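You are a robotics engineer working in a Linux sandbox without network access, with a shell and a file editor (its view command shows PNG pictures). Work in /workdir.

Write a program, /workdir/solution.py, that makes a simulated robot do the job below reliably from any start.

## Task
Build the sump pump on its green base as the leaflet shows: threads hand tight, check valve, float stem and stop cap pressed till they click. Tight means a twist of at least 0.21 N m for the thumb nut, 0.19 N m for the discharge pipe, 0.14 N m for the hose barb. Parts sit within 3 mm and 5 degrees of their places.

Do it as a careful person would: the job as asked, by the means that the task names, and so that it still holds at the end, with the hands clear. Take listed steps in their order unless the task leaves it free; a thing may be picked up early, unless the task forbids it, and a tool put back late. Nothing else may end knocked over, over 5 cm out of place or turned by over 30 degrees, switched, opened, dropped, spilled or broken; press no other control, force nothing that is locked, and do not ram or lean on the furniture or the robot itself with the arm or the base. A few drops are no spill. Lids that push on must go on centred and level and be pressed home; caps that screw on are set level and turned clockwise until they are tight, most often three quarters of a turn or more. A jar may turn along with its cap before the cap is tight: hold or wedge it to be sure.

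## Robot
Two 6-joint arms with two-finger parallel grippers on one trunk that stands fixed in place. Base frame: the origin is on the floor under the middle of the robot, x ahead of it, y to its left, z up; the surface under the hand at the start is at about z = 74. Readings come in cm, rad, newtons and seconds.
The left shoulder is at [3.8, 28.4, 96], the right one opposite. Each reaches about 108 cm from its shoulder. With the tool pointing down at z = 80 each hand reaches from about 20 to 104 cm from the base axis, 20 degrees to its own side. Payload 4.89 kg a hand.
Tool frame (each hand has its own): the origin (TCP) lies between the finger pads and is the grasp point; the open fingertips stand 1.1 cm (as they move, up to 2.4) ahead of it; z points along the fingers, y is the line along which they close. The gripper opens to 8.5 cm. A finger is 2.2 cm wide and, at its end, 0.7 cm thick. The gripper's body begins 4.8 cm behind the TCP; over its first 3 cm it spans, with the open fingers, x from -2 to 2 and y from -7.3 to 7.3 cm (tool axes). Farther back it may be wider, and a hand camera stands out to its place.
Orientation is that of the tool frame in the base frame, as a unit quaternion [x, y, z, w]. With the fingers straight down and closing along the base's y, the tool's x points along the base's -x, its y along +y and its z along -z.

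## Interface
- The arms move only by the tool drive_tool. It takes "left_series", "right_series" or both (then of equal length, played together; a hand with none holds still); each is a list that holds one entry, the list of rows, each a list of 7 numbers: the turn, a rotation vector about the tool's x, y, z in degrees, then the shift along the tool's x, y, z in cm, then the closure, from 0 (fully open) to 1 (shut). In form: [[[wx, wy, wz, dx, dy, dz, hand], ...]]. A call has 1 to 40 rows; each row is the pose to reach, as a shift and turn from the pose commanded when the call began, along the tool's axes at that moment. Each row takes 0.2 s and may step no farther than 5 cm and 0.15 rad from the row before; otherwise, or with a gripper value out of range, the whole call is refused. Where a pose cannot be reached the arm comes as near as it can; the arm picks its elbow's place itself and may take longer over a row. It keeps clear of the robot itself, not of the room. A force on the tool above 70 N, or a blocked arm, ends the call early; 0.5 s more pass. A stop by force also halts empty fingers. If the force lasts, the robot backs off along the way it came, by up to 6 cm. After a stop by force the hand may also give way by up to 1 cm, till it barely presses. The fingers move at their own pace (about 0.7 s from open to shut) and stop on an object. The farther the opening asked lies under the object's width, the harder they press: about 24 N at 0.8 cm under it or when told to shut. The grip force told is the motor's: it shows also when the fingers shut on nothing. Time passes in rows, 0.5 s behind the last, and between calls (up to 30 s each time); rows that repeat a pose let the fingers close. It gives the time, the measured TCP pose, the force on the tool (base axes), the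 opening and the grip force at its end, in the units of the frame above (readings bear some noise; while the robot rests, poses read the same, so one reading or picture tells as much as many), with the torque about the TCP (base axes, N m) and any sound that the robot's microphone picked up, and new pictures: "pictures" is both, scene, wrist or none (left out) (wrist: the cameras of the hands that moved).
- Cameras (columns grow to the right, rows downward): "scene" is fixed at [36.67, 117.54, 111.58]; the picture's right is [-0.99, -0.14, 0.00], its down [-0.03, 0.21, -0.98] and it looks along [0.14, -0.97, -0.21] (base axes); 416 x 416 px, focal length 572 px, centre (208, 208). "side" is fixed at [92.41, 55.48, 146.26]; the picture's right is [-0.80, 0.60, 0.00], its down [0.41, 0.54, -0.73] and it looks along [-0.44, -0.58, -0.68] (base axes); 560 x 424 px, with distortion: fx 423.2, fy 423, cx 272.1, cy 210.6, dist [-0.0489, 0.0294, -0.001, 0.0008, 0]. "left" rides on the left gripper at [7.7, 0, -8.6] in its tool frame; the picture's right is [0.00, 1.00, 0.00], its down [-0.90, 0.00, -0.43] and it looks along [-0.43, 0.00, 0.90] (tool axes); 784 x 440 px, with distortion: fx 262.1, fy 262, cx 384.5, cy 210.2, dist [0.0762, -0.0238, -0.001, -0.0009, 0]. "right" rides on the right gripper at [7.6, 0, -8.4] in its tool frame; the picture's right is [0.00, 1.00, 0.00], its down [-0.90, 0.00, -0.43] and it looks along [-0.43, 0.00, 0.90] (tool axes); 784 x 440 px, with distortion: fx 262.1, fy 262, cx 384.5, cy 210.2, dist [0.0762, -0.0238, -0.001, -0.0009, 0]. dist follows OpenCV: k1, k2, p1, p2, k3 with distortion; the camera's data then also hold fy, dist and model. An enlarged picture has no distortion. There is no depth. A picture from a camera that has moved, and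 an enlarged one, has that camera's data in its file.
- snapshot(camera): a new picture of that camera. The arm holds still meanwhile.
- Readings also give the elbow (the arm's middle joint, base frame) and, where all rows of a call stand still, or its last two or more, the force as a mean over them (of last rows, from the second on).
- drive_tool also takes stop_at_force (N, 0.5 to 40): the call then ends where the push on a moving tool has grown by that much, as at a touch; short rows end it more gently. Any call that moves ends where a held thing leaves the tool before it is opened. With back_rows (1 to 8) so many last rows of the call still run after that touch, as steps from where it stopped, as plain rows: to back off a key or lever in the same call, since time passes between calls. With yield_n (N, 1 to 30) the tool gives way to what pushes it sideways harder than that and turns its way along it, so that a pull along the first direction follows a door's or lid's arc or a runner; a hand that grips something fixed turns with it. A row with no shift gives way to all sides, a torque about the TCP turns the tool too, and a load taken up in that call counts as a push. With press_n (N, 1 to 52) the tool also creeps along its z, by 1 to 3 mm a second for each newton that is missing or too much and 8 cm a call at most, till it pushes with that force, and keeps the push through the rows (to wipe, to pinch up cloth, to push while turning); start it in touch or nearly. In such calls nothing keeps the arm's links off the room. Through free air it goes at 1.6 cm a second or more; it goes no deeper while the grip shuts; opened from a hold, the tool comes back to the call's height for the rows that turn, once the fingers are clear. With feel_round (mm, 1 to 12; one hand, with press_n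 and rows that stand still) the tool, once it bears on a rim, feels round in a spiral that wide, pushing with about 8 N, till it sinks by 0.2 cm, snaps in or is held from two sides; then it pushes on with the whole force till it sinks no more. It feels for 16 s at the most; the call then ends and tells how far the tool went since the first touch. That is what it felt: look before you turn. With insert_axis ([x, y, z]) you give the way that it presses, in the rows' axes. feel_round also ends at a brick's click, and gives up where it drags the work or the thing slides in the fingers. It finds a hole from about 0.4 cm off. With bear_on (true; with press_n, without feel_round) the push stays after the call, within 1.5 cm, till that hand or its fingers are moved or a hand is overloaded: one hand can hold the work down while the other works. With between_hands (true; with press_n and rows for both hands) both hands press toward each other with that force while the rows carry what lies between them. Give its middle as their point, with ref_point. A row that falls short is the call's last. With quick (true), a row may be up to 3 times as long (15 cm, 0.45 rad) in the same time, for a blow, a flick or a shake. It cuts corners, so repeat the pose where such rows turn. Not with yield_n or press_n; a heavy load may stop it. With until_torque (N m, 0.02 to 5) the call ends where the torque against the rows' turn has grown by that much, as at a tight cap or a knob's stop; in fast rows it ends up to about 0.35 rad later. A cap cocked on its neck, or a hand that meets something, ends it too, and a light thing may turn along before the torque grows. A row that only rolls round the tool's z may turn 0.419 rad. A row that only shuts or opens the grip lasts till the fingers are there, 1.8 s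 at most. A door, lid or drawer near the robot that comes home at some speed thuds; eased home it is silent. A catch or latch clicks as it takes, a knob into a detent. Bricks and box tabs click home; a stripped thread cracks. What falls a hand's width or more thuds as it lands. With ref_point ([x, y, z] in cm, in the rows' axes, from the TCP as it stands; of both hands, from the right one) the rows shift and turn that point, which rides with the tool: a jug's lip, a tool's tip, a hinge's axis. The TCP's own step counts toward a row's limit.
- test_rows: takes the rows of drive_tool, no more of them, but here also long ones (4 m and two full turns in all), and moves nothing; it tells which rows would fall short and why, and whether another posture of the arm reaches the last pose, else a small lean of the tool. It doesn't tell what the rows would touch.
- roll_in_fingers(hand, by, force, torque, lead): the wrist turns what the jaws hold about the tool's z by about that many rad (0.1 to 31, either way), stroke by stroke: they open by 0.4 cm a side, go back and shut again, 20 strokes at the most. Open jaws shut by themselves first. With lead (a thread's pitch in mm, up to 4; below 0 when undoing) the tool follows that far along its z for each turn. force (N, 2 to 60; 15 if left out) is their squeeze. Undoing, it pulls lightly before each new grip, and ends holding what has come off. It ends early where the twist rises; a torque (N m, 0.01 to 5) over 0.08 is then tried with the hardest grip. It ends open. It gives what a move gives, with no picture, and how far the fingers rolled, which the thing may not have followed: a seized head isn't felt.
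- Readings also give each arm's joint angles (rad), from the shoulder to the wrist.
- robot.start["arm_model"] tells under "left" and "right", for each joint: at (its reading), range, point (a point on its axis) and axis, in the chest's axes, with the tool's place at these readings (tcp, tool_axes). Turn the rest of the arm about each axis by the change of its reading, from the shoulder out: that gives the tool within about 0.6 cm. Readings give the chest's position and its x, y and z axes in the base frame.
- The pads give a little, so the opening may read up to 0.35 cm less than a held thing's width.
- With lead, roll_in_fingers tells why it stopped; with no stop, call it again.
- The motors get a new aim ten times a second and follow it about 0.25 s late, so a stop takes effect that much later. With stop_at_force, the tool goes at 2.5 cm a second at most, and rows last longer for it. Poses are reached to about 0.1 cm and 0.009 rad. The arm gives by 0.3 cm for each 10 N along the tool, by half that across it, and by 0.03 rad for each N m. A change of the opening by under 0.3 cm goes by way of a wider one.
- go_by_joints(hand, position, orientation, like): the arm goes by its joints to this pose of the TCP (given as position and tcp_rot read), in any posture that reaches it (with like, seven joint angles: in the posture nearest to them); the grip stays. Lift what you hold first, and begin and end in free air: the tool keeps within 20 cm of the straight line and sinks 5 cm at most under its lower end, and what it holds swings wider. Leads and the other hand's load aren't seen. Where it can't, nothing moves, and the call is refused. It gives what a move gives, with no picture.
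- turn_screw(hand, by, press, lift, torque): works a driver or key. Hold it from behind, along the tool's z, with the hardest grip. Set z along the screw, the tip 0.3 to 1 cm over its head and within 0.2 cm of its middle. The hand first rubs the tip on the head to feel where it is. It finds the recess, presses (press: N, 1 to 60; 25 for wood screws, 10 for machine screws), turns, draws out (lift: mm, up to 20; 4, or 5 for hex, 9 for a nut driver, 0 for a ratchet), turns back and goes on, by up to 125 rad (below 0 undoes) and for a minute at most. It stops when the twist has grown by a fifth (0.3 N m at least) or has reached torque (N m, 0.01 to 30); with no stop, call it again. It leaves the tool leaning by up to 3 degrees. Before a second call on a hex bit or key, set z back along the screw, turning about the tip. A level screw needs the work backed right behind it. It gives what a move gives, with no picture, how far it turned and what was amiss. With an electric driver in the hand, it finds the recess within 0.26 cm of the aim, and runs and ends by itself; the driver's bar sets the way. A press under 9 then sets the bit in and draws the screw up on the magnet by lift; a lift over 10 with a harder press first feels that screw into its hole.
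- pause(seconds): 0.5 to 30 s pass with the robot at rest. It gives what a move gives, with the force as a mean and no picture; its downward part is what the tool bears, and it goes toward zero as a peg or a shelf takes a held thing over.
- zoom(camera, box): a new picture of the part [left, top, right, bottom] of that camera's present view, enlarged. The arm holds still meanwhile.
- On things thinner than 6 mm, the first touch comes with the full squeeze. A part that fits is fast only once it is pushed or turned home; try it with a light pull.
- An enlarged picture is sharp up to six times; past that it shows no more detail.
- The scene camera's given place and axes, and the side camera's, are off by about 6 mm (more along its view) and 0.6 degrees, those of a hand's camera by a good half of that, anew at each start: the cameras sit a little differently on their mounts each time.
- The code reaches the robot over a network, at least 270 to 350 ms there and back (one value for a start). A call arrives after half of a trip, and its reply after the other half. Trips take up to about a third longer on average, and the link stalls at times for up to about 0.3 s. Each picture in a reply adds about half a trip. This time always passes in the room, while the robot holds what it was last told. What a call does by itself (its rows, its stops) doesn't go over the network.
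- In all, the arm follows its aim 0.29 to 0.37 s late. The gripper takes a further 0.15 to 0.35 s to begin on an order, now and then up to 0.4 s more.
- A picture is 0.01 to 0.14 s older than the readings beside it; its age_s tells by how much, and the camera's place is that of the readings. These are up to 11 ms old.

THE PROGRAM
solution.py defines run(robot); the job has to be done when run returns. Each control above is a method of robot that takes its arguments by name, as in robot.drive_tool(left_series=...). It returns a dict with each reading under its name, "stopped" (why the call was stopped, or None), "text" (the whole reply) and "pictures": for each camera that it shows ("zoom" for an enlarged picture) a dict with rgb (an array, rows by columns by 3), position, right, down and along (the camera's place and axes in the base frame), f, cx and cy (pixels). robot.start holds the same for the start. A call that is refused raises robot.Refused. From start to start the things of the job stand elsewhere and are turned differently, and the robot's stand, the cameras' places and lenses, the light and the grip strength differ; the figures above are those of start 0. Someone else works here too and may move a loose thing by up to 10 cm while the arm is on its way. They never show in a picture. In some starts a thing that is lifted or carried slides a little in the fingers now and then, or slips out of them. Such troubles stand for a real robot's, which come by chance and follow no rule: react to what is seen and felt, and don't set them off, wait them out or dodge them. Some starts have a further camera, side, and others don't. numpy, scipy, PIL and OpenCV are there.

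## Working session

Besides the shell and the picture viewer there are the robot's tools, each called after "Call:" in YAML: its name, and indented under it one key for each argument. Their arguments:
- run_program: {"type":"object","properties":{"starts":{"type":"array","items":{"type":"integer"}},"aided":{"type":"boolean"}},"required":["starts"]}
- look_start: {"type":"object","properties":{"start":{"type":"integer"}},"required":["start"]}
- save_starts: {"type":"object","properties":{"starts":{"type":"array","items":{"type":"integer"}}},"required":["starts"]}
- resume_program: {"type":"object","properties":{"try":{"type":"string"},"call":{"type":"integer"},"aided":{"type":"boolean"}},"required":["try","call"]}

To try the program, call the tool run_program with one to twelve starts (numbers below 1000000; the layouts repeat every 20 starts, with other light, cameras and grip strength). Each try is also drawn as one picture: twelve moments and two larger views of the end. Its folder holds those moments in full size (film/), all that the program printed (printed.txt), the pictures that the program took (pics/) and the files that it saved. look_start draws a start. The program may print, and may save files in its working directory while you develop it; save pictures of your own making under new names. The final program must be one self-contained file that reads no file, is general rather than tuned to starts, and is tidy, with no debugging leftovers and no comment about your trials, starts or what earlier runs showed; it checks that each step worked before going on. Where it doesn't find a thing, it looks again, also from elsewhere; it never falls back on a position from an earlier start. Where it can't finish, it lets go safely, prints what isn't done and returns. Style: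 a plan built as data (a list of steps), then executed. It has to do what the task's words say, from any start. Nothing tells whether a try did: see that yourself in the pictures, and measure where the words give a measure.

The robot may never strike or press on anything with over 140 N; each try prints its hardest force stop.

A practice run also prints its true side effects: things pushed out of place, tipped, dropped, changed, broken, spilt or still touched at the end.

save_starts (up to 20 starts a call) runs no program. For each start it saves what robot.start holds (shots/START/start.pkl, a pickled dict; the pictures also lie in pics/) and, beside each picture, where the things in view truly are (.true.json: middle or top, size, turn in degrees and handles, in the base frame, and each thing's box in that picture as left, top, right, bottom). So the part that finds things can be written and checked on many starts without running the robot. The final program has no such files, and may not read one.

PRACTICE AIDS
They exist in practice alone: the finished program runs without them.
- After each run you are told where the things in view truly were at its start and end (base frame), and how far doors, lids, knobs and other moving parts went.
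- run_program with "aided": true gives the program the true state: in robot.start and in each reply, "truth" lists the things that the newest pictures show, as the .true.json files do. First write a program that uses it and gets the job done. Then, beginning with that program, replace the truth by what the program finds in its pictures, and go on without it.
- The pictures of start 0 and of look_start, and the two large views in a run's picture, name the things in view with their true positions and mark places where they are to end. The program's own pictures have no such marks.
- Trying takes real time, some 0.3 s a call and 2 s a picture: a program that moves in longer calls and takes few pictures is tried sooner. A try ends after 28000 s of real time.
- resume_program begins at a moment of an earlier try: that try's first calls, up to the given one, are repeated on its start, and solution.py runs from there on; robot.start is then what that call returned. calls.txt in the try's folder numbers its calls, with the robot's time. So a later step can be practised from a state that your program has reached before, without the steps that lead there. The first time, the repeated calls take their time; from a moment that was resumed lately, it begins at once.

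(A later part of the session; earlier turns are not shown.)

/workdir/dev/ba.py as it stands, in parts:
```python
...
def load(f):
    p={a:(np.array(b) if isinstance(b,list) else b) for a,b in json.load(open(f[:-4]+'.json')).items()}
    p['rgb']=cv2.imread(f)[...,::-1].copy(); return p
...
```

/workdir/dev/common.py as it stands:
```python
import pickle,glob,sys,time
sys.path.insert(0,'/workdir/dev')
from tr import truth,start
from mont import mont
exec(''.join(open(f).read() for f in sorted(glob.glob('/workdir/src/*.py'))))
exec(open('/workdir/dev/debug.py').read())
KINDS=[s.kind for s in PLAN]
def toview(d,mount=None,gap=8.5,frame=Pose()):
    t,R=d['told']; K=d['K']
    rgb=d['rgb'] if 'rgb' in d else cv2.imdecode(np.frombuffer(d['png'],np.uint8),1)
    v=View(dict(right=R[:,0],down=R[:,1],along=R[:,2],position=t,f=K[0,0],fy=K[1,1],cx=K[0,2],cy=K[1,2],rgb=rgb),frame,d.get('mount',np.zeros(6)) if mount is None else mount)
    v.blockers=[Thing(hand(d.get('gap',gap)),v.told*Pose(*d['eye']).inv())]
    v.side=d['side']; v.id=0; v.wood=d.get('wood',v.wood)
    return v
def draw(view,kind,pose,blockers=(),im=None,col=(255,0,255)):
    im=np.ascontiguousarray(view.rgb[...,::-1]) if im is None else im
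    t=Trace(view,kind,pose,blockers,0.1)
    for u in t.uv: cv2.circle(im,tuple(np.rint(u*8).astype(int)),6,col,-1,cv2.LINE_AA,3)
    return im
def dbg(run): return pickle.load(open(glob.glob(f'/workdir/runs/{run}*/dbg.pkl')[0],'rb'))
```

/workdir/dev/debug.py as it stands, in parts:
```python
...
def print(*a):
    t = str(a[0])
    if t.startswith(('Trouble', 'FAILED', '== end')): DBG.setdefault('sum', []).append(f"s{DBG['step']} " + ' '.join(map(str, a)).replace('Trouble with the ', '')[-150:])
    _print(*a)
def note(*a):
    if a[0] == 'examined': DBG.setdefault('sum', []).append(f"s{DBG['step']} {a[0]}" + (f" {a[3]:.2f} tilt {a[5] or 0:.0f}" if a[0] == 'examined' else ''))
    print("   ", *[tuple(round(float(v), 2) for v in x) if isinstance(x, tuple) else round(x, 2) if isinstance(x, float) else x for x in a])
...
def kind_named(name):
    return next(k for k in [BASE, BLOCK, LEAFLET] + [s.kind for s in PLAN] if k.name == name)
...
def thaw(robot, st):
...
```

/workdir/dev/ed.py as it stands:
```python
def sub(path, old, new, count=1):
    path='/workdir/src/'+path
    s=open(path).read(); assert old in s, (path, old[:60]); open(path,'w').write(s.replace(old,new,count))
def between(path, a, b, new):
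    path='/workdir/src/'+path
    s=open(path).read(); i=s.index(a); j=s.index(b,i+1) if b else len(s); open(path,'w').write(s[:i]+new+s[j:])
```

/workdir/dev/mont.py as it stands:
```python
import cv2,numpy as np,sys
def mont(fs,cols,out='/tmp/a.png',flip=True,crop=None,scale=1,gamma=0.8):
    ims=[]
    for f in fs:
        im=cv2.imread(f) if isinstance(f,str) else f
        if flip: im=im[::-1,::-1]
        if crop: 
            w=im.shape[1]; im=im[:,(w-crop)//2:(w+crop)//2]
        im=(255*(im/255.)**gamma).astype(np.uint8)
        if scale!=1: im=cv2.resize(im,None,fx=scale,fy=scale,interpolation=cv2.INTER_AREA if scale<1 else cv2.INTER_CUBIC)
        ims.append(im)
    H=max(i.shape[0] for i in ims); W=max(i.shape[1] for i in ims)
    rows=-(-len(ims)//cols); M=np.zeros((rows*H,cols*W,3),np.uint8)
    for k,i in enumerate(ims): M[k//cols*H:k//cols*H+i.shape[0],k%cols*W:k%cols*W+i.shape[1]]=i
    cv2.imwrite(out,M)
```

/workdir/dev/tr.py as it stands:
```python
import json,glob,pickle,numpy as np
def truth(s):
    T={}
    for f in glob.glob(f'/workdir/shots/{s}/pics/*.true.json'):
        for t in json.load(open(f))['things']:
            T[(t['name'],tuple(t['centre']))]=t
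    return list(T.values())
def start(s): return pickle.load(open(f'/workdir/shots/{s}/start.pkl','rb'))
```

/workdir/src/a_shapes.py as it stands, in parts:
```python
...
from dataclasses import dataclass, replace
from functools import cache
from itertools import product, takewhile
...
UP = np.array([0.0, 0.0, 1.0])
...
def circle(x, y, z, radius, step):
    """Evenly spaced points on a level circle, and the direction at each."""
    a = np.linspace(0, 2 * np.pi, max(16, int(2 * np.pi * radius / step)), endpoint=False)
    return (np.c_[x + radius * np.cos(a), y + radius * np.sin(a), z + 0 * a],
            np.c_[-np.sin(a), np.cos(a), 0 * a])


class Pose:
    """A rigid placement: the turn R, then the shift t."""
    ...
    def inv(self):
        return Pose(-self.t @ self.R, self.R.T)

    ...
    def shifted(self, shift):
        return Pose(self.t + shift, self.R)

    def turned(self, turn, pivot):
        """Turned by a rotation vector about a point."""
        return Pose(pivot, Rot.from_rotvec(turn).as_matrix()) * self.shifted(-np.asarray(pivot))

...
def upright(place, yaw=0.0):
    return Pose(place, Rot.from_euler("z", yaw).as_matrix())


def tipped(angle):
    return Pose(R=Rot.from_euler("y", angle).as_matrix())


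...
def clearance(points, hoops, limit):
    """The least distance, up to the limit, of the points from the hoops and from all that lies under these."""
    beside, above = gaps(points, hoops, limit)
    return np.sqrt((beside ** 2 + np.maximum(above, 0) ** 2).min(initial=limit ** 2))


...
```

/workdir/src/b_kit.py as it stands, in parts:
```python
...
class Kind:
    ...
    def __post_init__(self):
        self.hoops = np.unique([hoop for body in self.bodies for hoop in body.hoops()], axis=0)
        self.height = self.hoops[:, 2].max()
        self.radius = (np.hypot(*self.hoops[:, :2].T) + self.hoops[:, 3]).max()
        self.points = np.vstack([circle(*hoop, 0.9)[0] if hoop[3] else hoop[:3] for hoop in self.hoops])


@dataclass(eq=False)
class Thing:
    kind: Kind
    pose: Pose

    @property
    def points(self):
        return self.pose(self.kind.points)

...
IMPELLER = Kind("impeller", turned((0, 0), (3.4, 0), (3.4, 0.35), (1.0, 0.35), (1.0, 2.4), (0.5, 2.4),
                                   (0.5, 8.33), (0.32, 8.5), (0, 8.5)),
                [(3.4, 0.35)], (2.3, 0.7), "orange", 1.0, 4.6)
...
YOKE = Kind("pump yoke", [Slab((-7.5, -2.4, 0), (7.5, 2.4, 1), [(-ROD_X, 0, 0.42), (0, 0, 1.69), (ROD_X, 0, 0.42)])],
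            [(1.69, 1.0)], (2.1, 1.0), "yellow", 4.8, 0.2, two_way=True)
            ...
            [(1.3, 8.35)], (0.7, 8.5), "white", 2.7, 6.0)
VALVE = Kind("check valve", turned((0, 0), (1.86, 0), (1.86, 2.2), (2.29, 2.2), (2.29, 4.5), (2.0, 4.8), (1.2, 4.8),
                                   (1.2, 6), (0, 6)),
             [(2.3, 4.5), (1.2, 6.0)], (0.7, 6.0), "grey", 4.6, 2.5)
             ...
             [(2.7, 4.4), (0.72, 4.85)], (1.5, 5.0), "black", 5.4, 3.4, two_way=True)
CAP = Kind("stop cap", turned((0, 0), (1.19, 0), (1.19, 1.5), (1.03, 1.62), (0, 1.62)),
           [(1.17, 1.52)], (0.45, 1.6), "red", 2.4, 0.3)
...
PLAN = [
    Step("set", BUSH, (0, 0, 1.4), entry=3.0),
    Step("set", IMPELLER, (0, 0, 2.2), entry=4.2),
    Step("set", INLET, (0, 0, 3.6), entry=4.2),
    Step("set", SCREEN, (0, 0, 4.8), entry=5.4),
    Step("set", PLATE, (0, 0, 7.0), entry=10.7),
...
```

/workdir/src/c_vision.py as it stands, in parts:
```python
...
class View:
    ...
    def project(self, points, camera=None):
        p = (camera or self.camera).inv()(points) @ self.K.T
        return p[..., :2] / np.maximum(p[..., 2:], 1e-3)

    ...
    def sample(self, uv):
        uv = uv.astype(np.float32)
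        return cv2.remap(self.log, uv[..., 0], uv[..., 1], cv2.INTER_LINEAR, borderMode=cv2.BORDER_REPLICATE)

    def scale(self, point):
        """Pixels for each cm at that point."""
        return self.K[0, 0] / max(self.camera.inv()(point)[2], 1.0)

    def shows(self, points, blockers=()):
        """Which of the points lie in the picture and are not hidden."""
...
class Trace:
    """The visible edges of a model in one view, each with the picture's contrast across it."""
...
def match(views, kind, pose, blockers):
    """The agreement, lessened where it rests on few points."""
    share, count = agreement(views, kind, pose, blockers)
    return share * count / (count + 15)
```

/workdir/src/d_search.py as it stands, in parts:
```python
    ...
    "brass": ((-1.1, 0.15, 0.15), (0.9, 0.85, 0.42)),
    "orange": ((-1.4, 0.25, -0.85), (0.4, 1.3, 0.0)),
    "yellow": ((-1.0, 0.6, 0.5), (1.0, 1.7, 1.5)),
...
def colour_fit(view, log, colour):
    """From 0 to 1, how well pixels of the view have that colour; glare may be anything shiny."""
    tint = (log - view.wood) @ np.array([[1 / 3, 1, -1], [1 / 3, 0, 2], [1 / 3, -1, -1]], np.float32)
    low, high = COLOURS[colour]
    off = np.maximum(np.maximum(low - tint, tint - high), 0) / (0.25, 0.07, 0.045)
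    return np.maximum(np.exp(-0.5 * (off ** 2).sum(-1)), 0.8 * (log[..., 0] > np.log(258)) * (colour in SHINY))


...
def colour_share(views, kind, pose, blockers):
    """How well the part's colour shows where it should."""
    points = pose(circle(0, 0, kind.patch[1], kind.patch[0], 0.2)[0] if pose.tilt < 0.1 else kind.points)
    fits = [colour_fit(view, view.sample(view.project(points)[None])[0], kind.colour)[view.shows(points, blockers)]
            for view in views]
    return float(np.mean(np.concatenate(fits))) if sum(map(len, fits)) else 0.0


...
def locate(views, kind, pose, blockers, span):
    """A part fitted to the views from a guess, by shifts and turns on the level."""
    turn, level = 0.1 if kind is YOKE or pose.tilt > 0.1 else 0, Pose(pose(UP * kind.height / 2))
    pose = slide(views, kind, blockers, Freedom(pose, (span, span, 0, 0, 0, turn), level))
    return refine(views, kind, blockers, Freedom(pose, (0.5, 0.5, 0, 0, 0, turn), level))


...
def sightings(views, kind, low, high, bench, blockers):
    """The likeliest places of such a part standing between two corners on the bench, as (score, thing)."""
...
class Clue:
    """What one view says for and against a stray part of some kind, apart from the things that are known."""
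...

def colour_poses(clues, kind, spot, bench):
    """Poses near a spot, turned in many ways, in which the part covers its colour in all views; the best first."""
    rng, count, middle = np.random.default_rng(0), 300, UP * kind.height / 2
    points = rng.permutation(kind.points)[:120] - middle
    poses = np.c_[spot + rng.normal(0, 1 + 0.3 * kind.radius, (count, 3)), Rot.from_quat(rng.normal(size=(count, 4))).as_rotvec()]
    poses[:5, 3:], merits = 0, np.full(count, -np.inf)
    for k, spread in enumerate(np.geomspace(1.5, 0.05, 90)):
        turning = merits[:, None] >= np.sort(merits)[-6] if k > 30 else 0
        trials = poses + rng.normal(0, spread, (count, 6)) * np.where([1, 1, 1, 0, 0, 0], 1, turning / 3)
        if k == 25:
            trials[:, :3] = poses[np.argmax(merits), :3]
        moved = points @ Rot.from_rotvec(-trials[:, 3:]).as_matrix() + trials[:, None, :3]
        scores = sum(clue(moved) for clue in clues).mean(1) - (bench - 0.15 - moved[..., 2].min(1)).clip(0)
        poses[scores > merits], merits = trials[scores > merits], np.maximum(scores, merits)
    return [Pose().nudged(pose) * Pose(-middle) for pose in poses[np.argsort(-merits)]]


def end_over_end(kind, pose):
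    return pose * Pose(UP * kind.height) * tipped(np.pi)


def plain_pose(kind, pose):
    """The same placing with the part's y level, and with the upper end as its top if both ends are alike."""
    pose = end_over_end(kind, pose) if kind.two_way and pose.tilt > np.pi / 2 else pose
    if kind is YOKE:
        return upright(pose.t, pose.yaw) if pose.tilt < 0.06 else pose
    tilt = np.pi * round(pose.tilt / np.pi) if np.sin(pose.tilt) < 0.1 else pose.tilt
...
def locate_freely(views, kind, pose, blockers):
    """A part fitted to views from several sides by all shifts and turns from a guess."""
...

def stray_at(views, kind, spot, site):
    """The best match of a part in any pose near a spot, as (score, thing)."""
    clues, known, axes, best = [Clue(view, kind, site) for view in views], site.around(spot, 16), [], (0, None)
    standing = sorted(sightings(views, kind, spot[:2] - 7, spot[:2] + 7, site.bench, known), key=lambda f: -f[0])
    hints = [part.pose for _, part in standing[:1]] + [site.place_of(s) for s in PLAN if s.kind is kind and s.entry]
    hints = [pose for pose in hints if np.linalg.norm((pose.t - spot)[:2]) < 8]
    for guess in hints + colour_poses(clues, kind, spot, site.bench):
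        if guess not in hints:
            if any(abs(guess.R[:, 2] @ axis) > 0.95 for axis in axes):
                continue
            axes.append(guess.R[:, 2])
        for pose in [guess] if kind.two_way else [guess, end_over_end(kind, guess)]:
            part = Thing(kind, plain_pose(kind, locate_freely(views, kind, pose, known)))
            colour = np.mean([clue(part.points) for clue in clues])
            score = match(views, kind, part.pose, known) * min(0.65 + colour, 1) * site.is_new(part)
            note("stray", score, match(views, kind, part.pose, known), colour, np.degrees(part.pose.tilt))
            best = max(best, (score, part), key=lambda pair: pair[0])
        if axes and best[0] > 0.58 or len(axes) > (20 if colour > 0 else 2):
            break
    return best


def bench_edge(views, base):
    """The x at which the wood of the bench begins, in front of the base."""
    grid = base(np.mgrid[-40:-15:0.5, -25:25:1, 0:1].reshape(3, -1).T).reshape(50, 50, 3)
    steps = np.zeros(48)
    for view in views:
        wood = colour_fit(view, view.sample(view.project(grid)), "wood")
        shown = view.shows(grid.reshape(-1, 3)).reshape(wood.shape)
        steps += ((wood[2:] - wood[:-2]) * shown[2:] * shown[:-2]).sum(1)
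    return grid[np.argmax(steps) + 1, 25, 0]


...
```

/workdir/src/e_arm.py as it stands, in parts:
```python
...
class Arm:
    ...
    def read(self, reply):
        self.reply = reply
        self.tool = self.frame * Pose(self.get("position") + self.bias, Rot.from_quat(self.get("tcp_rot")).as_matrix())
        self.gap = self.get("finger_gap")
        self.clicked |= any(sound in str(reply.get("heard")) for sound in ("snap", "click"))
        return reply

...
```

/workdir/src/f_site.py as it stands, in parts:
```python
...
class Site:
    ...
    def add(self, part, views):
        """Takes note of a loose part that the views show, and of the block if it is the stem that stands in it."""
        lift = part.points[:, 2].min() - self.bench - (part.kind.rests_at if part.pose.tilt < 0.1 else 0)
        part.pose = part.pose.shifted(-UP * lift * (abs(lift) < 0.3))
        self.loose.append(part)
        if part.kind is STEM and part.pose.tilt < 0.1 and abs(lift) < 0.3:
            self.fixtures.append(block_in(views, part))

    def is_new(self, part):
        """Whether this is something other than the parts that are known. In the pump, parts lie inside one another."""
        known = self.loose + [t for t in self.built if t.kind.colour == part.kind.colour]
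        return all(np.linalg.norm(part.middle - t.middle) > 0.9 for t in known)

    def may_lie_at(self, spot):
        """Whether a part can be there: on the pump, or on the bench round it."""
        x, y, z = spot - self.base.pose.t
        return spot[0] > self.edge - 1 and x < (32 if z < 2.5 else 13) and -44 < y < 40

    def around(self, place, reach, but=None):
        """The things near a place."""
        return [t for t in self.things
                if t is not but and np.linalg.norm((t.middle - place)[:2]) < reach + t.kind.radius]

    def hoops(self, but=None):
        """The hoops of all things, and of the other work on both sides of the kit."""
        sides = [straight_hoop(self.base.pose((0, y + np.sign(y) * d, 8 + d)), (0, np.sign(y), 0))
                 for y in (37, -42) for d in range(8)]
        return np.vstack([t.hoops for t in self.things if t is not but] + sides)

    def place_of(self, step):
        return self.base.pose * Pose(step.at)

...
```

View /tmp/a.png

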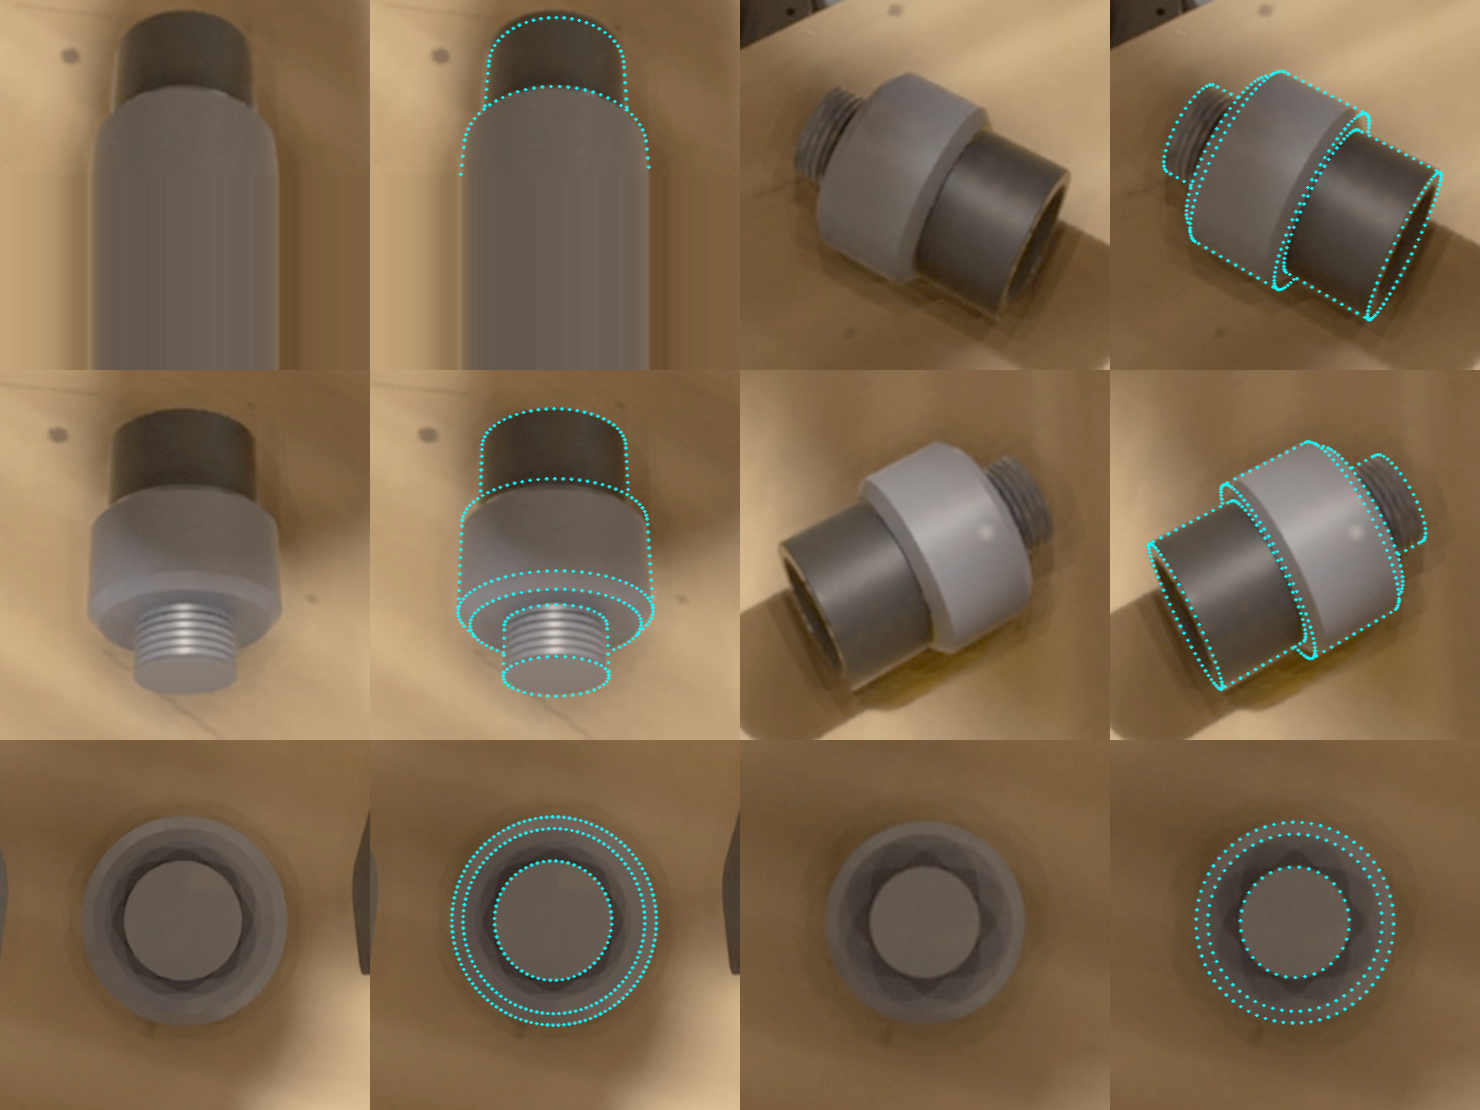

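```bash
cd /workdir; cp -r src /tmp/src_026; cat > /tmp/e.py <<'E'
exec(open('dev/ed.py').read())
sub('d_search.py','"orange": ((-1.4, 0.25, -0.85), (0.4, 1.3, 0.0)),','"orange": ((-1.4, 0.45, -0.6), (0.4, 1.45, 0.26)),')
sub('b_kit.py','''turned((0, 0), (1.86, 0), (1.86, 2.2), (2.29, 2.2), (2.29, 4.5), (2.0, 4.8), (1.2, 4.8),
                                   (1.2, 6), (0, 6)),''','''turned((0, 0), (1.86, 0), (1.86, 2.2), (2.0, 2.2), (2.29, 2.5), (2.29, 4.5), (2.0, 4.8),
                                   (1.2, 4.8), (1.2, 6), (0, 6)),''')
sub('b_kit.py','turned((0, 0), (1.19, 0), (1.19, 1.5), (1.03, 1.62), (0, 1.62))','turned((0, 1.1), (0.66, 1.1), (0.66, 0), (1.19, 0), (1.19, 1.5), (1.03, 1.62), (0, 1.62))')
sub('b_kit.py','''        self.points = np.vstack([circle(*hoop, 0.9)[0] if hoop[3] else hoop[:3] for hoop in self.hoops])
''','''        self.points = np.vstack([circle(*hoop, 0.9)[0] if hoop[3] else hoop[:3] for hoop in self.hoops])

    @cached_property
    def rests(self):
        """The ways in which it can lie on a level: poses with its middle over the origin."""
        poses = [tipped(tilt) * Pose(-UP * self.height / 2) for tilt in np.radians(range(181))]
        poses = [pose.shifted(-UP * pose(self.points)[:, 2].min()) for pose in poses]
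        depths = -np.array([pose(self.points.mean(0))[2] for pose in poses])
        return [poses[k] for k in np.flatnonzero(depths == maximum_filter(depths, 9))]
''')
sub('a_shapes.py','from functools import cache','from functools import cache, cached_property')
E
python3 /tmp/e.py; cat > /tmp/s3.py <<'E'
exec(open('/workdir/dev/common.py').read())
for k in dict.fromkeys(KINDS): print(k.name,[round(np.degrees(p.tilt)) for p in k.rests],len(k.points))
E
python3 /tmp/s3.py; cat dev/t_col.py; ls -la dev/*.pkl
```

```text
thrust bush [0, 90, 180] 96
impeller [0, 110, 180] 338
inlet plate [0, 90, 180] 440
intake screen [0, 90, 180] 189
seal plate [0, 180] 451
shaft seal [0, 90, 180] 80
pump motor [0, 90, 133, 180] 491
pump yoke [0, 180] 154
thumb nut [0, 90, 180] 112
discharge pipe [0, 94, 180] 273
check valve [0, 90, 126, 180] 257
hose barb [0, 103, 180] 241
float stem [0, 90, 180] 305
float spacer [0, 90, 180] 112
float [0, 45, 90, 180] 204
stop cap [0, 90, 180] 129
exec(open('/workdir/dev/common.py').read())
from collections import defaultdict
S=defaultdict(list); out={}
for f in sorted(glob.glob('/workdir/runs/012*/data.pkl')):
    d=pickle.load(open(f,'rb')); s=int(f.split('start')[1].split('/')[0])
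    M={}
    for side in ('left','right'):
        p,M[side]=calibrate([toview(x) for x in d['cal'][side]],upright(d['base']))
    out[s]=(d,M,p.t)
    for x in d['survey']:
        v=toview(x,M[x['side']])
        wood=np.median(v.log[::8,::8].reshape(-1,3),0)
        S['wood'].append(wood)
        for t in truth(s):
            k=[k for k in KINDS if k.name==t['name']]
            if not k: continue
            k=k[0]; pose=upright((*t['centre'][:2],t['foot_top_z'][0]))
            pts=pose(circle(0,0,k.patch[1],k.patch[0],0.2)[0])
            if not v.shows(pts+[0,0,0.3]).all(): continue
            c=np.median(v.sample(v.project(pts)[None])[0],0)
            S[k.name].append(c-wood)
pickle.dump(out,open('/workdir/dev/surv.pkl','wb'))
for n,a in S.items():
    a=np.array(a); f=np.c_[a.mean(1),a[:,0]-a[:,1],a[:,1]-a[:,2]]
    print(f'{n:15s}',len(a),'L',np.percentile(f[:,0],[0,15,50,85,100]),'R-G',np.percentile(f[:,1],[0,15,50,85,100]),'G-B',np.percentile(f[:,2],[0,15,50,85,100]))
-rw-r--r-- 1 agent agent    1322 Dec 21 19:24 dev/bases.pkl
-rw-r--r-- 1 agent agent   48783 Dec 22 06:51 dev/cases.pkl
-rw-r--r-- 1 agent agent 2716134 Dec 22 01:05 dev/colours.pkl
-rw-r--r-- 1 agent agent   18156 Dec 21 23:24 dev/layouts.pkl
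-rw-r--r-- 1 agent agent   65820 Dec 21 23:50 dev/sites.pkl
```

```bash
cd /workdir; cat > /tmp/s4.py <<'E'
exec(open('/workdir/dev/common.py').read())
from collections import defaultdict
S=defaultdict(list); F=defaultdict(list)
M=np.array([[1 / 3, 1, -1], [1 / 3, 0, 2], [1 / 3, -1, -1]], np.float32)
for f in sorted(glob.glob('/workdir/runs/02[346]*/dbg.pkl')):
    try: D=pickle.load(open(f,'rb'))
    except Exception as e: print(f,e); continue
    n=defaultdict(int)
    for j,name,p,bl in D['fits']:
        k=kind_named(name); p=Pose(*p)
        if p.tilt>0.1 or n[name]>3: continue
        n[name]+=1
        v=toview(D['views'][j])
        if match([v],k,p,[])<0.5: continue
        pts=p(circle(0,0,k.patch[1],k.patch[0],0.2)[0]); s=v.shows(pts)
        if s.sum()<5: continue
        lg=v.sample(v.project(pts[s])[None])[0]
        S[name].append(np.median((lg-v.wood)@M,0)); F[name].append(colour_fit(v,lg,k.colour).mean())
for name,a in S.items():
    print(f'{name:15s}',len(a),np.percentile(a,[0,5,50,95,100],axis=0).T.round(2).tolist(),np.percentile(F[name],[0,5,25,50]).round(2))
E
python3 /tmp/s4.py
```

```text
thrust bush     118 [[-0.92, -0.6, -0.32, 0.06, 0.87], [-0.42, 0.2, 0.32, 0.42, 0.53], [-0.16, 0.15, 0.23, 0.26, 0.27]] [0.   0.82 1.   1.  ]
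green base      52 [[-0.73, -0.66, -0.39, -0.28, -0.26], [-0.72, -0.7, -0.66, -0.38, -0.36], [0.26, 0.3, 0.46, 0.54, 0.57]] [0.82 0.88 0.92 0.99]
impeller        114 [[-1.19, -0.88, -0.36, -0.07, 0.07], [-0.37, 0.42, 0.89, 1.07, 1.16], [-0.49, -0.36, -0.16, -0.01, 0.06]] [0.27 0.49 0.88 0.9 ]
inlet plate     120 [[-0.97, -0.86, -0.74, -0.34, -0.22], [-0.51, -0.49, -0.46, -0.42, -0.36], [-0.22, -0.13, -0.09, -0.07, -0.05]] [0.87 0.99 1.   1.  ]
intake screen   116 [[-0.46, -0.38, 0.11, 0.7, 0.81], [-0.5, -0.41, -0.31, -0.14, -0.04], [-0.14, -0.12, -0.07, -0.05, -0.05]] [0.59 0.82 0.94 1.  ]
seal plate      118 [[-0.21, -0.14, -0.03, 0.2, 0.33], [-0.49, -0.49, -0.46, -0.42, -0.4], [-0.2, -0.12, -0.09, -0.07, -0.07]] [0.99 1.   1.   1.  ]
shaft seal      102 [[-1.22, -1.12, -0.34, 0.12, 0.31], [0.15, 0.27, 0.59, 0.75, 0.79], [-1.06, -1.04, -0.93, -0.72, -0.52]] [0.11 0.83 1.   1.  ]
pump motor      120 [[-1.01, -0.87, -0.34, 0.16, 0.65], [-1.36, -1.32, -0.97, -0.7, -0.55], [-0.17, -0.14, -0.06, 0.03, 0.06]] [0.36 0.7  0.77 0.96]
thumb nut       115 [[-0.85, -0.68, -0.18, 0.5, 0.97], [-0.41, 0.02, 0.29, 0.55, 0.8], [-0.13, 0.14, 0.22, 0.26, 0.31]] [0.  0.8 1.  1. ]
float           111 [[-1.21, -1.0, -0.58, 0.14, 0.49], [-0.51, -0.48, -0.35, -0.19, -0.16], [-0.22, -0.19, -0.13, -0.08, -0.07]] [0.04 0.58 0.98 1.  ]
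float spacer    112 [[-1.01, -0.65, -0.13, 0.4, 0.55], [0.04, 0.44, 0.92, 1.24, 1.43], [0.2, 0.29, 0.72, 1.12, 1.26]] [0.   0.13 0.69 1.  ]
pump yoke       119 [[-0.77, -0.57, 0.16, 0.59, 0.74], [-0.15, 0.02, 0.97, 1.32, 1.42], [0.09, 0.16, 0.79, 1.23, 1.37]] [0.   0.   0.87 1.  ]
discharge pipe  111 [[-0.69, -0.35, 0.3, 0.93, 1.05], [-0.41, -0.39, -0.23, -0.09, -0.08], [-0.16, -0.15, -0.09, -0.05, -0.02]] [0.48 0.84 0.99 1.  ]
check valve     115 [[-1.1, -0.65, -0.36, 0.21, 0.28], [-0.56, -0.53, -0.34, -0.22, -0.19], [-0.22, -0.21, -0.15, -0.1, -0.07]] [0.5  0.86 1.   1.  ]
hose barb       114 [[-1.23, -0.8, -0.46, -0.07, 0.12], [0.24, 0.29, 0.44, 0.65, 0.7], [0.1, 0.15, 0.24, 0.3, 0.38]] [0.45 0.54 0.81 0.93]
float stem      94 [[-0.46, 0.1, 0.83, 0.98, 1.06], [-0.44, -0.4, -0.33, -0.12, -0.0], [-0.16, -0.15, -0.1, -0.05, -0.01]] [0.36 0.91 1.   1.  ]
stop cap        97 [[-1.16, -0.85, -0.39, 0.02, 0.57], [-0.14, 0.27, 0.69, 0.84, 0.87], [-1.16, -1.14, -0.93, -0.6, -0.34]] [0.  0.7 1.  1. ]
```

```bash
cd /workdir; cat > /tmp/e.py <<'E'
exec(open('dev/ed.py').read())
between('d_search.py','def colour_poses(','def end_over_end(','''def colour_poses(clues, kind, spot, bench):
    """Poses near a spot in which the part covers its colour in all views, the best first.

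    Some rest on the bench and only shift and turn on it; the others are turned in all ways.
    """
    rng, middle = np.random.default_rng(0), UP * kind.height / 2
    points = rng.permutation(kind.points)[:120] - middle
    resting = [(*spot[:2], bench + rest(middle)[2], heading, rest.tilt, 0) for rest in kind.rests
               for heading in np.arange(0, 6.2, 0.4 if np.sin(rest.tilt) > 0.1 or kind is YOKE else 2)]
    poses = np.vstack([resting, np.c_[np.tile(spot, (200, 1)), Rot.random(200, rng).as_euler("ZYZ")]])
    free = np.arange(len(poses))[:, None] >= len(resting)
    ways, merits = np.where(free, 1, (1, 1, 0, 1, 0, 0)), np.full(len(poses), -np.inf)
    for k, spread in enumerate(np.geomspace(1 + 0.4 * kind.radius, 0.05, 100)):
        turning = ~free | (merits[:, None] >= np.sort(merits[free[:, 0]])[-6]) * (k > 35)
        trials = poses + rng.normal(0, spread, poses.shape) * ways * np.where([1, 1, 1, 0, 0, 0], 1, turning / 3)
        if k == 30:
            trials[:, :3] = poses[:, :3] + (poses[np.argmax(merits), :3] - poses[:, :3]) * ways[:, :3]
        moved = points @ Rot.from_euler("ZYZ", trials[:, 3:]).inv().as_matrix() + trials[:, None, :3]
        scores = (sum(clue(moved) for clue in clues).mean(1) - (bench - 0.15 - moved[..., 2].min(1)).clip(0)
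                  - (np.linalg.norm(trials[:, :3] - spot, axis=1) - 3 - max(kind.radius, kind.height / 2)).clip(0))
        poses[scores > merits], merits = trials[scores > merits], np.maximum(scores, merits)
    return [Pose(pose[:3], Rot.from_euler("ZYZ", pose[3:]).as_matrix()) * Pose(-middle)
            for pose in poses[np.argsort(0.15 * free[:, 0] - merits)]]


''')
between('d_search.py','def stray_at(','def bench_edge(','''def laid_down(kind, pose, bench):
    """The pose next to this one in which the part rests on the bench."""
    x, y, _ = pose(UP * kind.height / 2)
    return upright((x, y, bench), pose.yaw) * min(kind.rests, key=lambda rest: abs(rest.tilt - pose.tilt))


def stray_at(views, kind, spot, site):
    """The best match of a part in any pose near a spot, as (score, thing)."""
    def rated(pose):
        part = Thing(kind, pose)
        colour = max(np.mean([clue(part.points) for clue in clues]), colour_share(views, kind, pose, known) - 0.6)
        note("stray", match(views, kind, pose, known), colour, np.degrees(pose.tilt), site.is_new(part), site.bears(part))
        return match(views, kind, pose, known) * min(0.65 + colour, 1) * site.is_new(part) * site.bears(part), part

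    clues, known, axes, found = [Clue(view, kind, site) for view in views], site.around(spot, 16), [], []
    standing = sorted(sightings(views, kind, spot[:2] - 7, spot[:2] + 7, site.bench, known), key=lambda f: -f[0])
    hints = [part.pose for _, part in standing[:1]] + [site.place_of(s) for s in PLAN if s.kind is kind and s.entry]
    hints = [pose for pose in hints if np.linalg.norm((pose.t - spot)[:2]) < 8]
    for guess in hints + colour_poses(clues, kind, spot, site.bench):
        if guess not in hints:
            if any(abs(guess.R[:, 2] @ axis) > 0.95 for axis in axes):
                continue
            axes.append(guess.R[:, 2])
        for pose in [guess] if kind.two_way else [guess, end_over_end(kind, guess)]:
            pose = plain_pose(kind, locate_freely(views, kind, pose, known))
            found.append(rated(pose))
            if pose(kind.points)[:, 2].min() < site.bench + 1:
                found.append(rated(locate(views, kind, laid_down(kind, pose, site.bench), known, 0.5)))
        score, part = max(found, key=lambda f: f[0])
        if axes and score > 0.58 or len(axes) > (15 if sum(clue(guess(kind.points)) for clue in clues).mean() > 0 else 2):
            break
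    return score, part


''')
sub('d_search.py','[0] if pose.tilt < 0.1 else kind.points)','[0] if pose.tilt < 1 else kind.points)')
sub('f_site.py','''    def may_lie_at(''','''    def bears(self, part):
        """Whether the part rests on the bench or on something that is known."""
        lift = part.points[:, 2].min() - self.bench
        return lift > -0.25 and (lift < 0.3 + part.kind.rests_at or clearance(part.points, self.hoops(), 1) < 0.7)

    def may_lie_at(''')
E
python3 /tmp/e.py; cat > dev/t_cases.py <<'E'
"""t_cases.py ids [v]"""
exec(open('/workdir/dev/common.py').read())
cv2.setNumThreads(1)
if 'v' not in sys.argv: note=lambda *a:None
C=pickle.load(open('/workdir/dev/cases.pkl','rb')); ims=[]; S=200
ids=[]
for p in sys.argv[1].split(','):
    a=[int(x) for x in p.split('-')]; ids+=list(range(a[0],a[-1]+1))
for n in ids:
    c=C[n]; D=dbg(c['run']); k=kind_named(c['kind']); job=thaw(None,D['states'][c['step']]); site=job.site
    same=[t for t in site.loose if t.kind is k]
    if same: site.loose.remove(min(same,key=lambda t:np.linalg.norm(t.pose.t-site.place_of(PLAN[c['step']]).t) if PLAN[c['step']].kind is k else np.linalg.norm(t.middle-c['spot'])))
    vs=[toview(D['views'][i],frame=Pose()) for i in c['views']]; t0=time.time()
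    s,p=stray_at(vs,k,c['spot'],site)
    print(n,c['run'],k.name,'was',c['score'],round(c['tilt']),'now',round(s,2),round(np.degrees(p.pose.tilt)),(p.middle-(0,0,job.bench)),'d',np.linalg.norm(p.middle-(0,0,job.bench)-c['mid']).round(2),round(time.time()-t0),'s',flush=True)
    for v in vs:
        mid=p.middle; uv=v.project(mid); h=int(np.clip(v.scale(mid)*(max(k.radius,k.height/2)*1.4+0.3),5,600))
        im=cv2.resize(cv2.getRectSubPix(np.ascontiguousarray(v.rgb[...,::-1]),(2*h,2*h),tuple(map(float,uv))),(S,S),interpolation=cv2.INTER_CUBIC)
        for u in Trace(v,k,p.pose,[],0.1).uv: cv2.circle(im,tuple(np.rint(((u-uv)*S/2/h+S/2-.5)*8).astype(int)),6,(255,255,0),-1,cv2.LINE_AA,3)
        ims.append(im[::-1,::-1].copy())
mont(ims,6,out=[a for a in sys.argv+['/tmp/a.png'] if a.endswith('png')][0],flip=False,scale=1)
E
python3 - <<'E'
import pickle
C=pickle.load(open('/workdir/dev/cases.pkl','rb'))
seen=set()
for i,c in enumerate(C):
    if c['kind']=='impeller' and c['run'] not in seen: seen.add(c['run']); print(i,c['run'],end='; ')
E
```

```text
5 023_start33; 36 024_start49; 64 026_start59; 75 026_start60; 92 026_start61; 169 026_start63; 191 026_start64; 203 026_start65; 221 026_start66; 237 026_start67; 245 026_start68; 254 026_start69; 
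```

```bash
cd /workdir; (python3 dev/t_cases.py 64,75,92,169,191,203,237,245 /tmp/a.png > /tmp/o1 2>&1 &  python3 dev/t_cases.py 112,55,61,188,276,258,62,243 /tmp/b.png > /tmp/o2 2>&1; wait); cat /tmp/o1 /tmp/o2
```

```text
Traceback (most recent call last):
  File "/workdir/dev/t_cases.py", line 15, in <module>
    print(n,c['run'],k.name,'was',c['score'],round(c['tilt']),'now',round(s,2),round(np.degrees(p.pose.tilt)),(p.middle-(0,0,job.bench)),'d',np.linalg.norm(p.middle-(0,0,job.bench)-c['mid']).round(2),round(time.time()-t0),'s',flush=True)
    ~~~~~^^^^^^^^^^^^^^^^^^^^^^^^^^^^^^^^^^^^^^^^^^^^^^^^^^^^^^^^^^^^^^^^^^^^^^^^^^^^^^^^^^^^^^^^^^^^^^^^^^^^^^^^^^^^^^^^^^^^^^^^^^^^^^^^^^^^^^^^^^^^^^^^^^^^^^^^^^^^^^^^^^^^^^^^^^^^^^^^^^^^^^^^^^^^^^^^^^^^^^^^^^^^^^^^^^^^^^^^^^^^^^^^^^^^
TypeError: print() got an unexpected keyword argument 'flush'
Traceback (most recent call last):
  File "/workdir/dev/t_cases.py", line 15, in <module>
    print(n,c['run'],k.name,'was',c['score'],round(c['tilt']),'now',round(s,2),round(np.degrees(p.pose.tilt)),(p.middle-(0,0,job.bench)),'d',np.linalg.norm(p.middle-(0,0,job.bench)-c['mid']).round(2),round(time.time()-t0),'s',flush=True)
    ~~~~~^^^^^^^^^^^^^^^^^^^^^^^^^^^^^^^^^^^^^^^^^^^^^^^^^^^^^^^^^^^^^^^^^^^^^^^^^^^^^^^^^^^^^^^^^^^^^^^^^^^^^^^^^^^^^^^^^^^^^^^^^^^^^^^^^^^^^^^^^^^^^^^^^^^^^^^^^^^^^^^^^^^^^^^^^^^^^^^^^^^^^^^^^^^^^^^^^^^^^^^^^^^^^^^^^^^^^^^^^^^^^^^^^^^^
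TypeError: print() got an unexpected keyword argument 'flush'
```

```bash
cd /workdir; sed -i "s/,flush=True//" dev/t_cases.py; export OMP_NUM_THREADS=1 OPENBLAS_NUM_THREADS=1; (python3 dev/t_cases.py 64,75,92,169,191,203,237,245 /tmp/a.png > /tmp/o1 2>&1 &  python3 dev/t_cases.py 112,55,61,188,276,258,62,243 /tmp/b.png > /tmp/o2 2>&1; wait); cat /tmp/o1 /tmp/o2
```

```text
64 026_start59 impeller was 0.18 18 now 0.77 110 [58.65 17.51  1.87] d 4.2 9 s
75 026_start60 impeller was 0.23 123 now 0.73 110 [60.08 13.64  1.87] d 21.74 7 s
92 026_start61 impeller was 0.24 57 now 0.32 71 [ 47.84 -16.72   4.35] d 5.85 34 s
169 026_start63 impeller was 0.41 118 now 0.69 110 [50.59 -2.37  1.87] d 0.7 10 s
191 026_start64 impeller was 0.22 0 now 0.69 109 [64.21 21.07  1.84] d 4.46 7 s
203 026_start65 impeller was 0.24 11 now 0.71 110 [68.08 14.    1.86] d 5.2 7 s
237 026_start67 impeller was 0.21 13 now 0.71 109 [68.5  26.58  1.84] d 4.43 7 s
245 026_start68 impeller was 0.21 22 now 0.71 109 [61.6  15.17  1.86] d 3.66 7 s
112 026_start62 intake screen was 0.38 0 now 0.6 0 [44.32 23.72  1.39] d 0.01 6 s
55 026_start58 check valve was 0.54 90 now 0.65 90 [52.26 -1.04  2.29] d 0.02 9 s
61 026_start58 stop cap was 0.57 93 now 0.57 90 [ 62.54 -22.94   1.22] d 0.11 14 s
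188 026_start63 stop cap was 0.65 90 now 0.62 90 [ 58.36 -37.31   1.24] d 0.0 3 s
276 026_start69 stop cap was 0.68 91 now 0.61 94 [41.5   4.68  1.2 ] d 0.1 4 s
258 026_start69 stop cap was 0.75 180 now 0.0 0 [44.72 -6.15  0.9 ] d 0.15 6 s
62 026_start59 thrust bush was 0.43 83 now 0.69 90 [55.73  2.86  1.6 ] d 0.18 3 s
243 026_start67 stop cap was 0.69 180 now 0.0 0 [48.69  6.16  0.56] d 0.17 6 s
```

```bash
cd /workdir; export OMP_NUM_THREADS=1 OPENBLAS_NUM_THREADS=1; python3 dev/t_cases.py 92 v /tmp/c.png | head -30; cat > /tmp/s1.py <<'E'
exec(open('/workdir/dev/common.py').read())
C=pickle.load(open('/workdir/dev/cases.pkl','rb'))
ims=[]
for n in map(int,sys.argv[1].split(',')):
    c=C[n]; D=dbg(c['run']); k=kind_named(c['kind']); site=thaw(None,D['states'][c['step']]).site
    site.loose=[t for t in site.loose if t.kind is not k]
    vs=[toview(D['views'][i]) for i in c['views']]
    for v in vs: ims.append(v.rgb[::-1,::-1,::-1][:,150:640].copy())
    for v in vs: ims.append(cv2.resize(np.dstack([(Clue(v,k,site).says*127+128).astype(np.uint8)]*3),(784,440))[::-1,::-1][:,150:640].copy())
mont(ims,3,flip=False,scale=0.8)
E
python3 /tmp/s1.py 92
```

```text
    stray 0.24 0.34 0.0 True False
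    stray 0.24 0.4 0.0 True True
    stray 0.2 0.07 180.0 True False
    stray 0.2 0.23 180.0 True True
    stray 0.26 0.34 8.58 True False
    stray 0.26 0.36 0.0 True True
    stray 0.22 -0.06 164.41 True False
    stray 0.19 -0.16 180.0 True True
    stray 0.23 0.28 18.25 True False
    stray 0.21 0.32 0.0 True True
    stray 0.28 -0.05 156.64 True False
    stray 0.26 0.26 44.47 True True
    stray 0.19 -0.14 0.0 True True
    stray 0.21 -0.03 137.53 True False
    stray 0.25 0.23 29.99 True False
    stray 0.2 0.22 0.0 True True
    stray 0.23 0.02 156.79 True False
    stray 0.2 0.13 180.0 True True
    stray 0.32 0.31 78.15 True False
    stray 0.22 0.03 110.0 True True
    stray 0.2 -0.04 109.16 True True
    stray 0.22 0.21 109.4 True False
    stray 0.25 0.22 110.0 True True
    stray 0.23 0.12 66.05 True False
    stray 0.22 -0.15 110.0 True True
    stray 0.22 0.1 113.68 True True
    stray 0.22 0.13 110.0 True True
    stray 0.23 0.1 73.69 True False
    stray 0.23 -0.18 110.0 True True
    stray 0.27 0.28 62.93 True False
```

View /tmp/a.png

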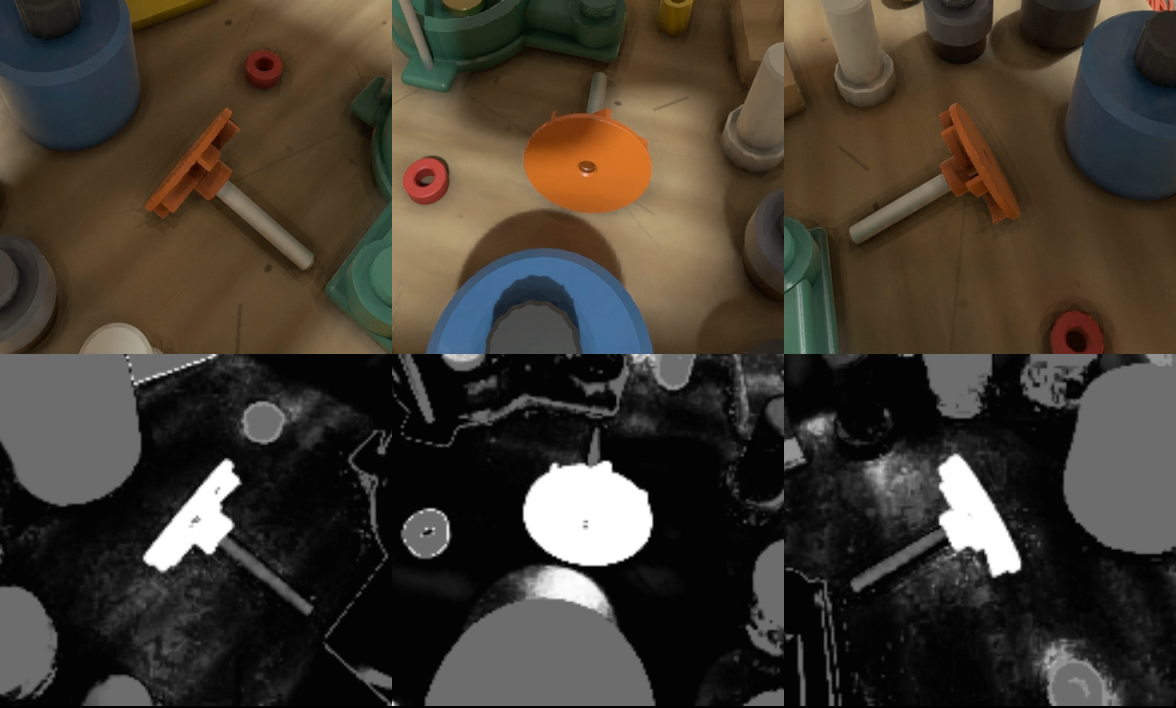

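View /tmp/b.png

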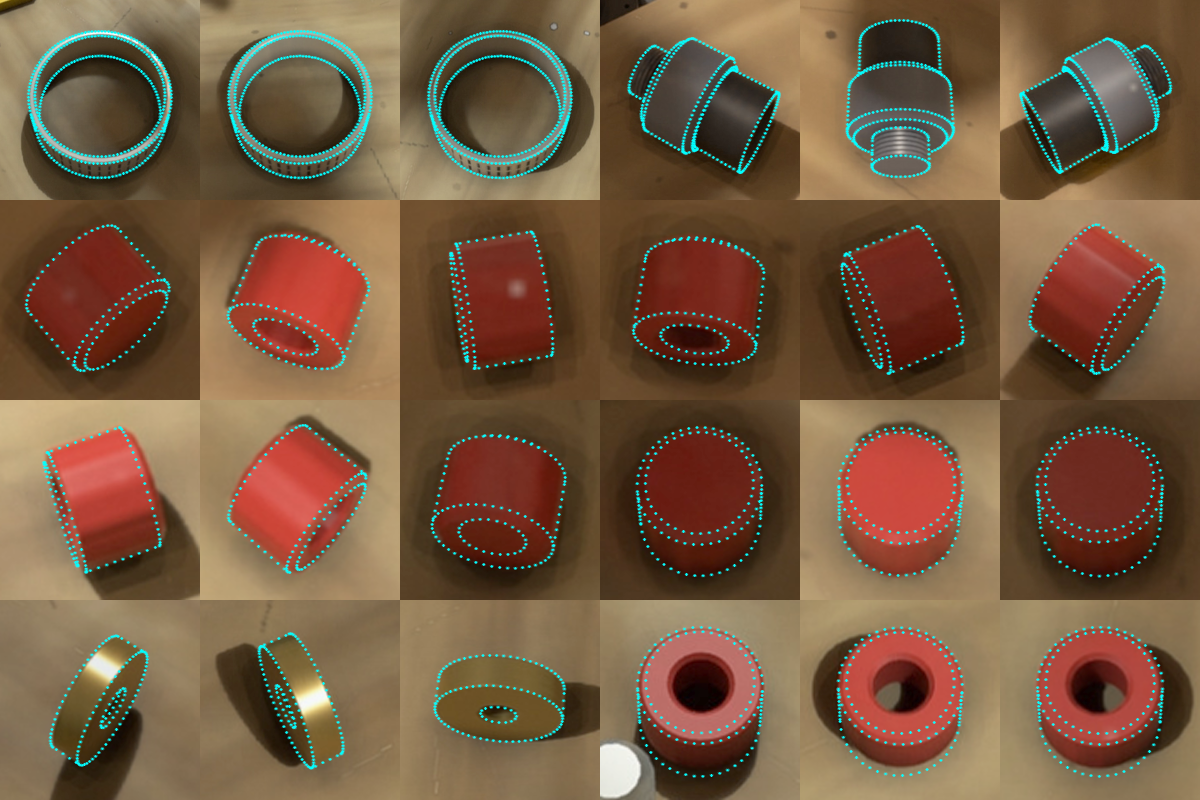

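```bash
cd /workdir; cat > /tmp/s5.py <<'E'
exec(open('/workdir/dev/common.py').read())
C=pickle.load(open('/workdir/dev/cases.pkl','rb'))
c=C[92]; D=dbg(c['run']); k=IMPELLER; site=thaw(None,D['states'][c['step']]).site
site.loose=[t for t in site.loose if t.kind is not k]
vs=[toview(D['views'][i]) for i in c['views']]
clues=[Clue(v,k,site) for v in vs]
P=colour_poses(clues,k,c['spot'],site.bench)
for p in P[:12]: print(p(UP*4.25),np.degrees(p.tilt).round(),np.degrees(p.yaw).round(),[cl(p(k.points)).mean().round(2) for cl in clues])
for h in range(-30,40,10):
    p=upright((55.2,-15.9,site.bench),np.radians(h))*k.rests[1]; print(h,[cl(p(k.points)).mean().round(2) for cl in clues])
print(site.bench,c['spot'])
E
python3 /tmp/s5.py
```

```text
[ 52.71 -16.08  78.51] 8.0 157.0 [np.float64(0.48), np.float64(0.5), np.float64(0.5)]
[ 52.7  -15.89  78.2 ] 0.0 -39.0 [np.float64(0.23), np.float64(0.62), np.float64(0.41)]
[ 52.82 -16.36  78.2 ] 0.0 -31.0 [np.float64(0.23), np.float64(0.63), np.float64(0.45)]
[ 52.75 -16.42  78.2 ] 0.0 17.0 [np.float64(0.21), np.float64(0.63), np.float64(0.47)]
[ 52.68 -16.21  78.2 ] 0.0 112.0 [np.float64(0.22), np.float64(0.64), np.float64(0.44)]
[ 52.52 -16.22  78.45] 8.0 -135.0 [np.float64(0.31), np.float64(0.53), np.float64(0.57)]
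[ 52.73 -16.22  78.5 ] 6.0 149.0 [np.float64(0.39), np.float64(0.54), np.float64(0.5)]
[ 52.6  -16.2   79.07] 13.0 22.0 [np.float64(0.23), np.float64(0.43), np.float64(0.57)]
[ 52.76 -16.18  79.42] 12.0 136.0 [np.float64(0.31), np.float64(0.42), np.float64(0.53)]
[ 52.98 -16.59  79.27] 12.0 105.0 [np.float64(0.44), np.float64(0.47), np.float64(0.33)]
[ 52.48 -15.48  79.08] 19.0 35.0 [np.float64(0.09), np.float64(0.45), np.float64(0.52)]
[ 52.56 -15.03  79.08] 26.0 -65.0 [np.float64(0.14), np.float64(0.4), np.float64(0.57)]
-30 [np.float64(-0.4), np.float64(0.21), np.float64(-0.33)]
-20 [np.float64(-0.25), np.float64(0.3), np.float64(-0.18)]
-10 [np.float64(-0.13), np.float64(0.34), np.float64(-0.03)]
0 [np.float64(0.06), np.float64(0.42), np.float64(0.19)]
10 [np.float64(0.21), np.float64(0.44), np.float64(0.3)]
20 [np.float64(0.04), np.float64(0.42), np.float64(0.15)]
30 [np.float64(-0.14), np.float64(0.32), np.float64(0.01)]
73.95364472537702 [ 51.84 -16.4   74.94]
```

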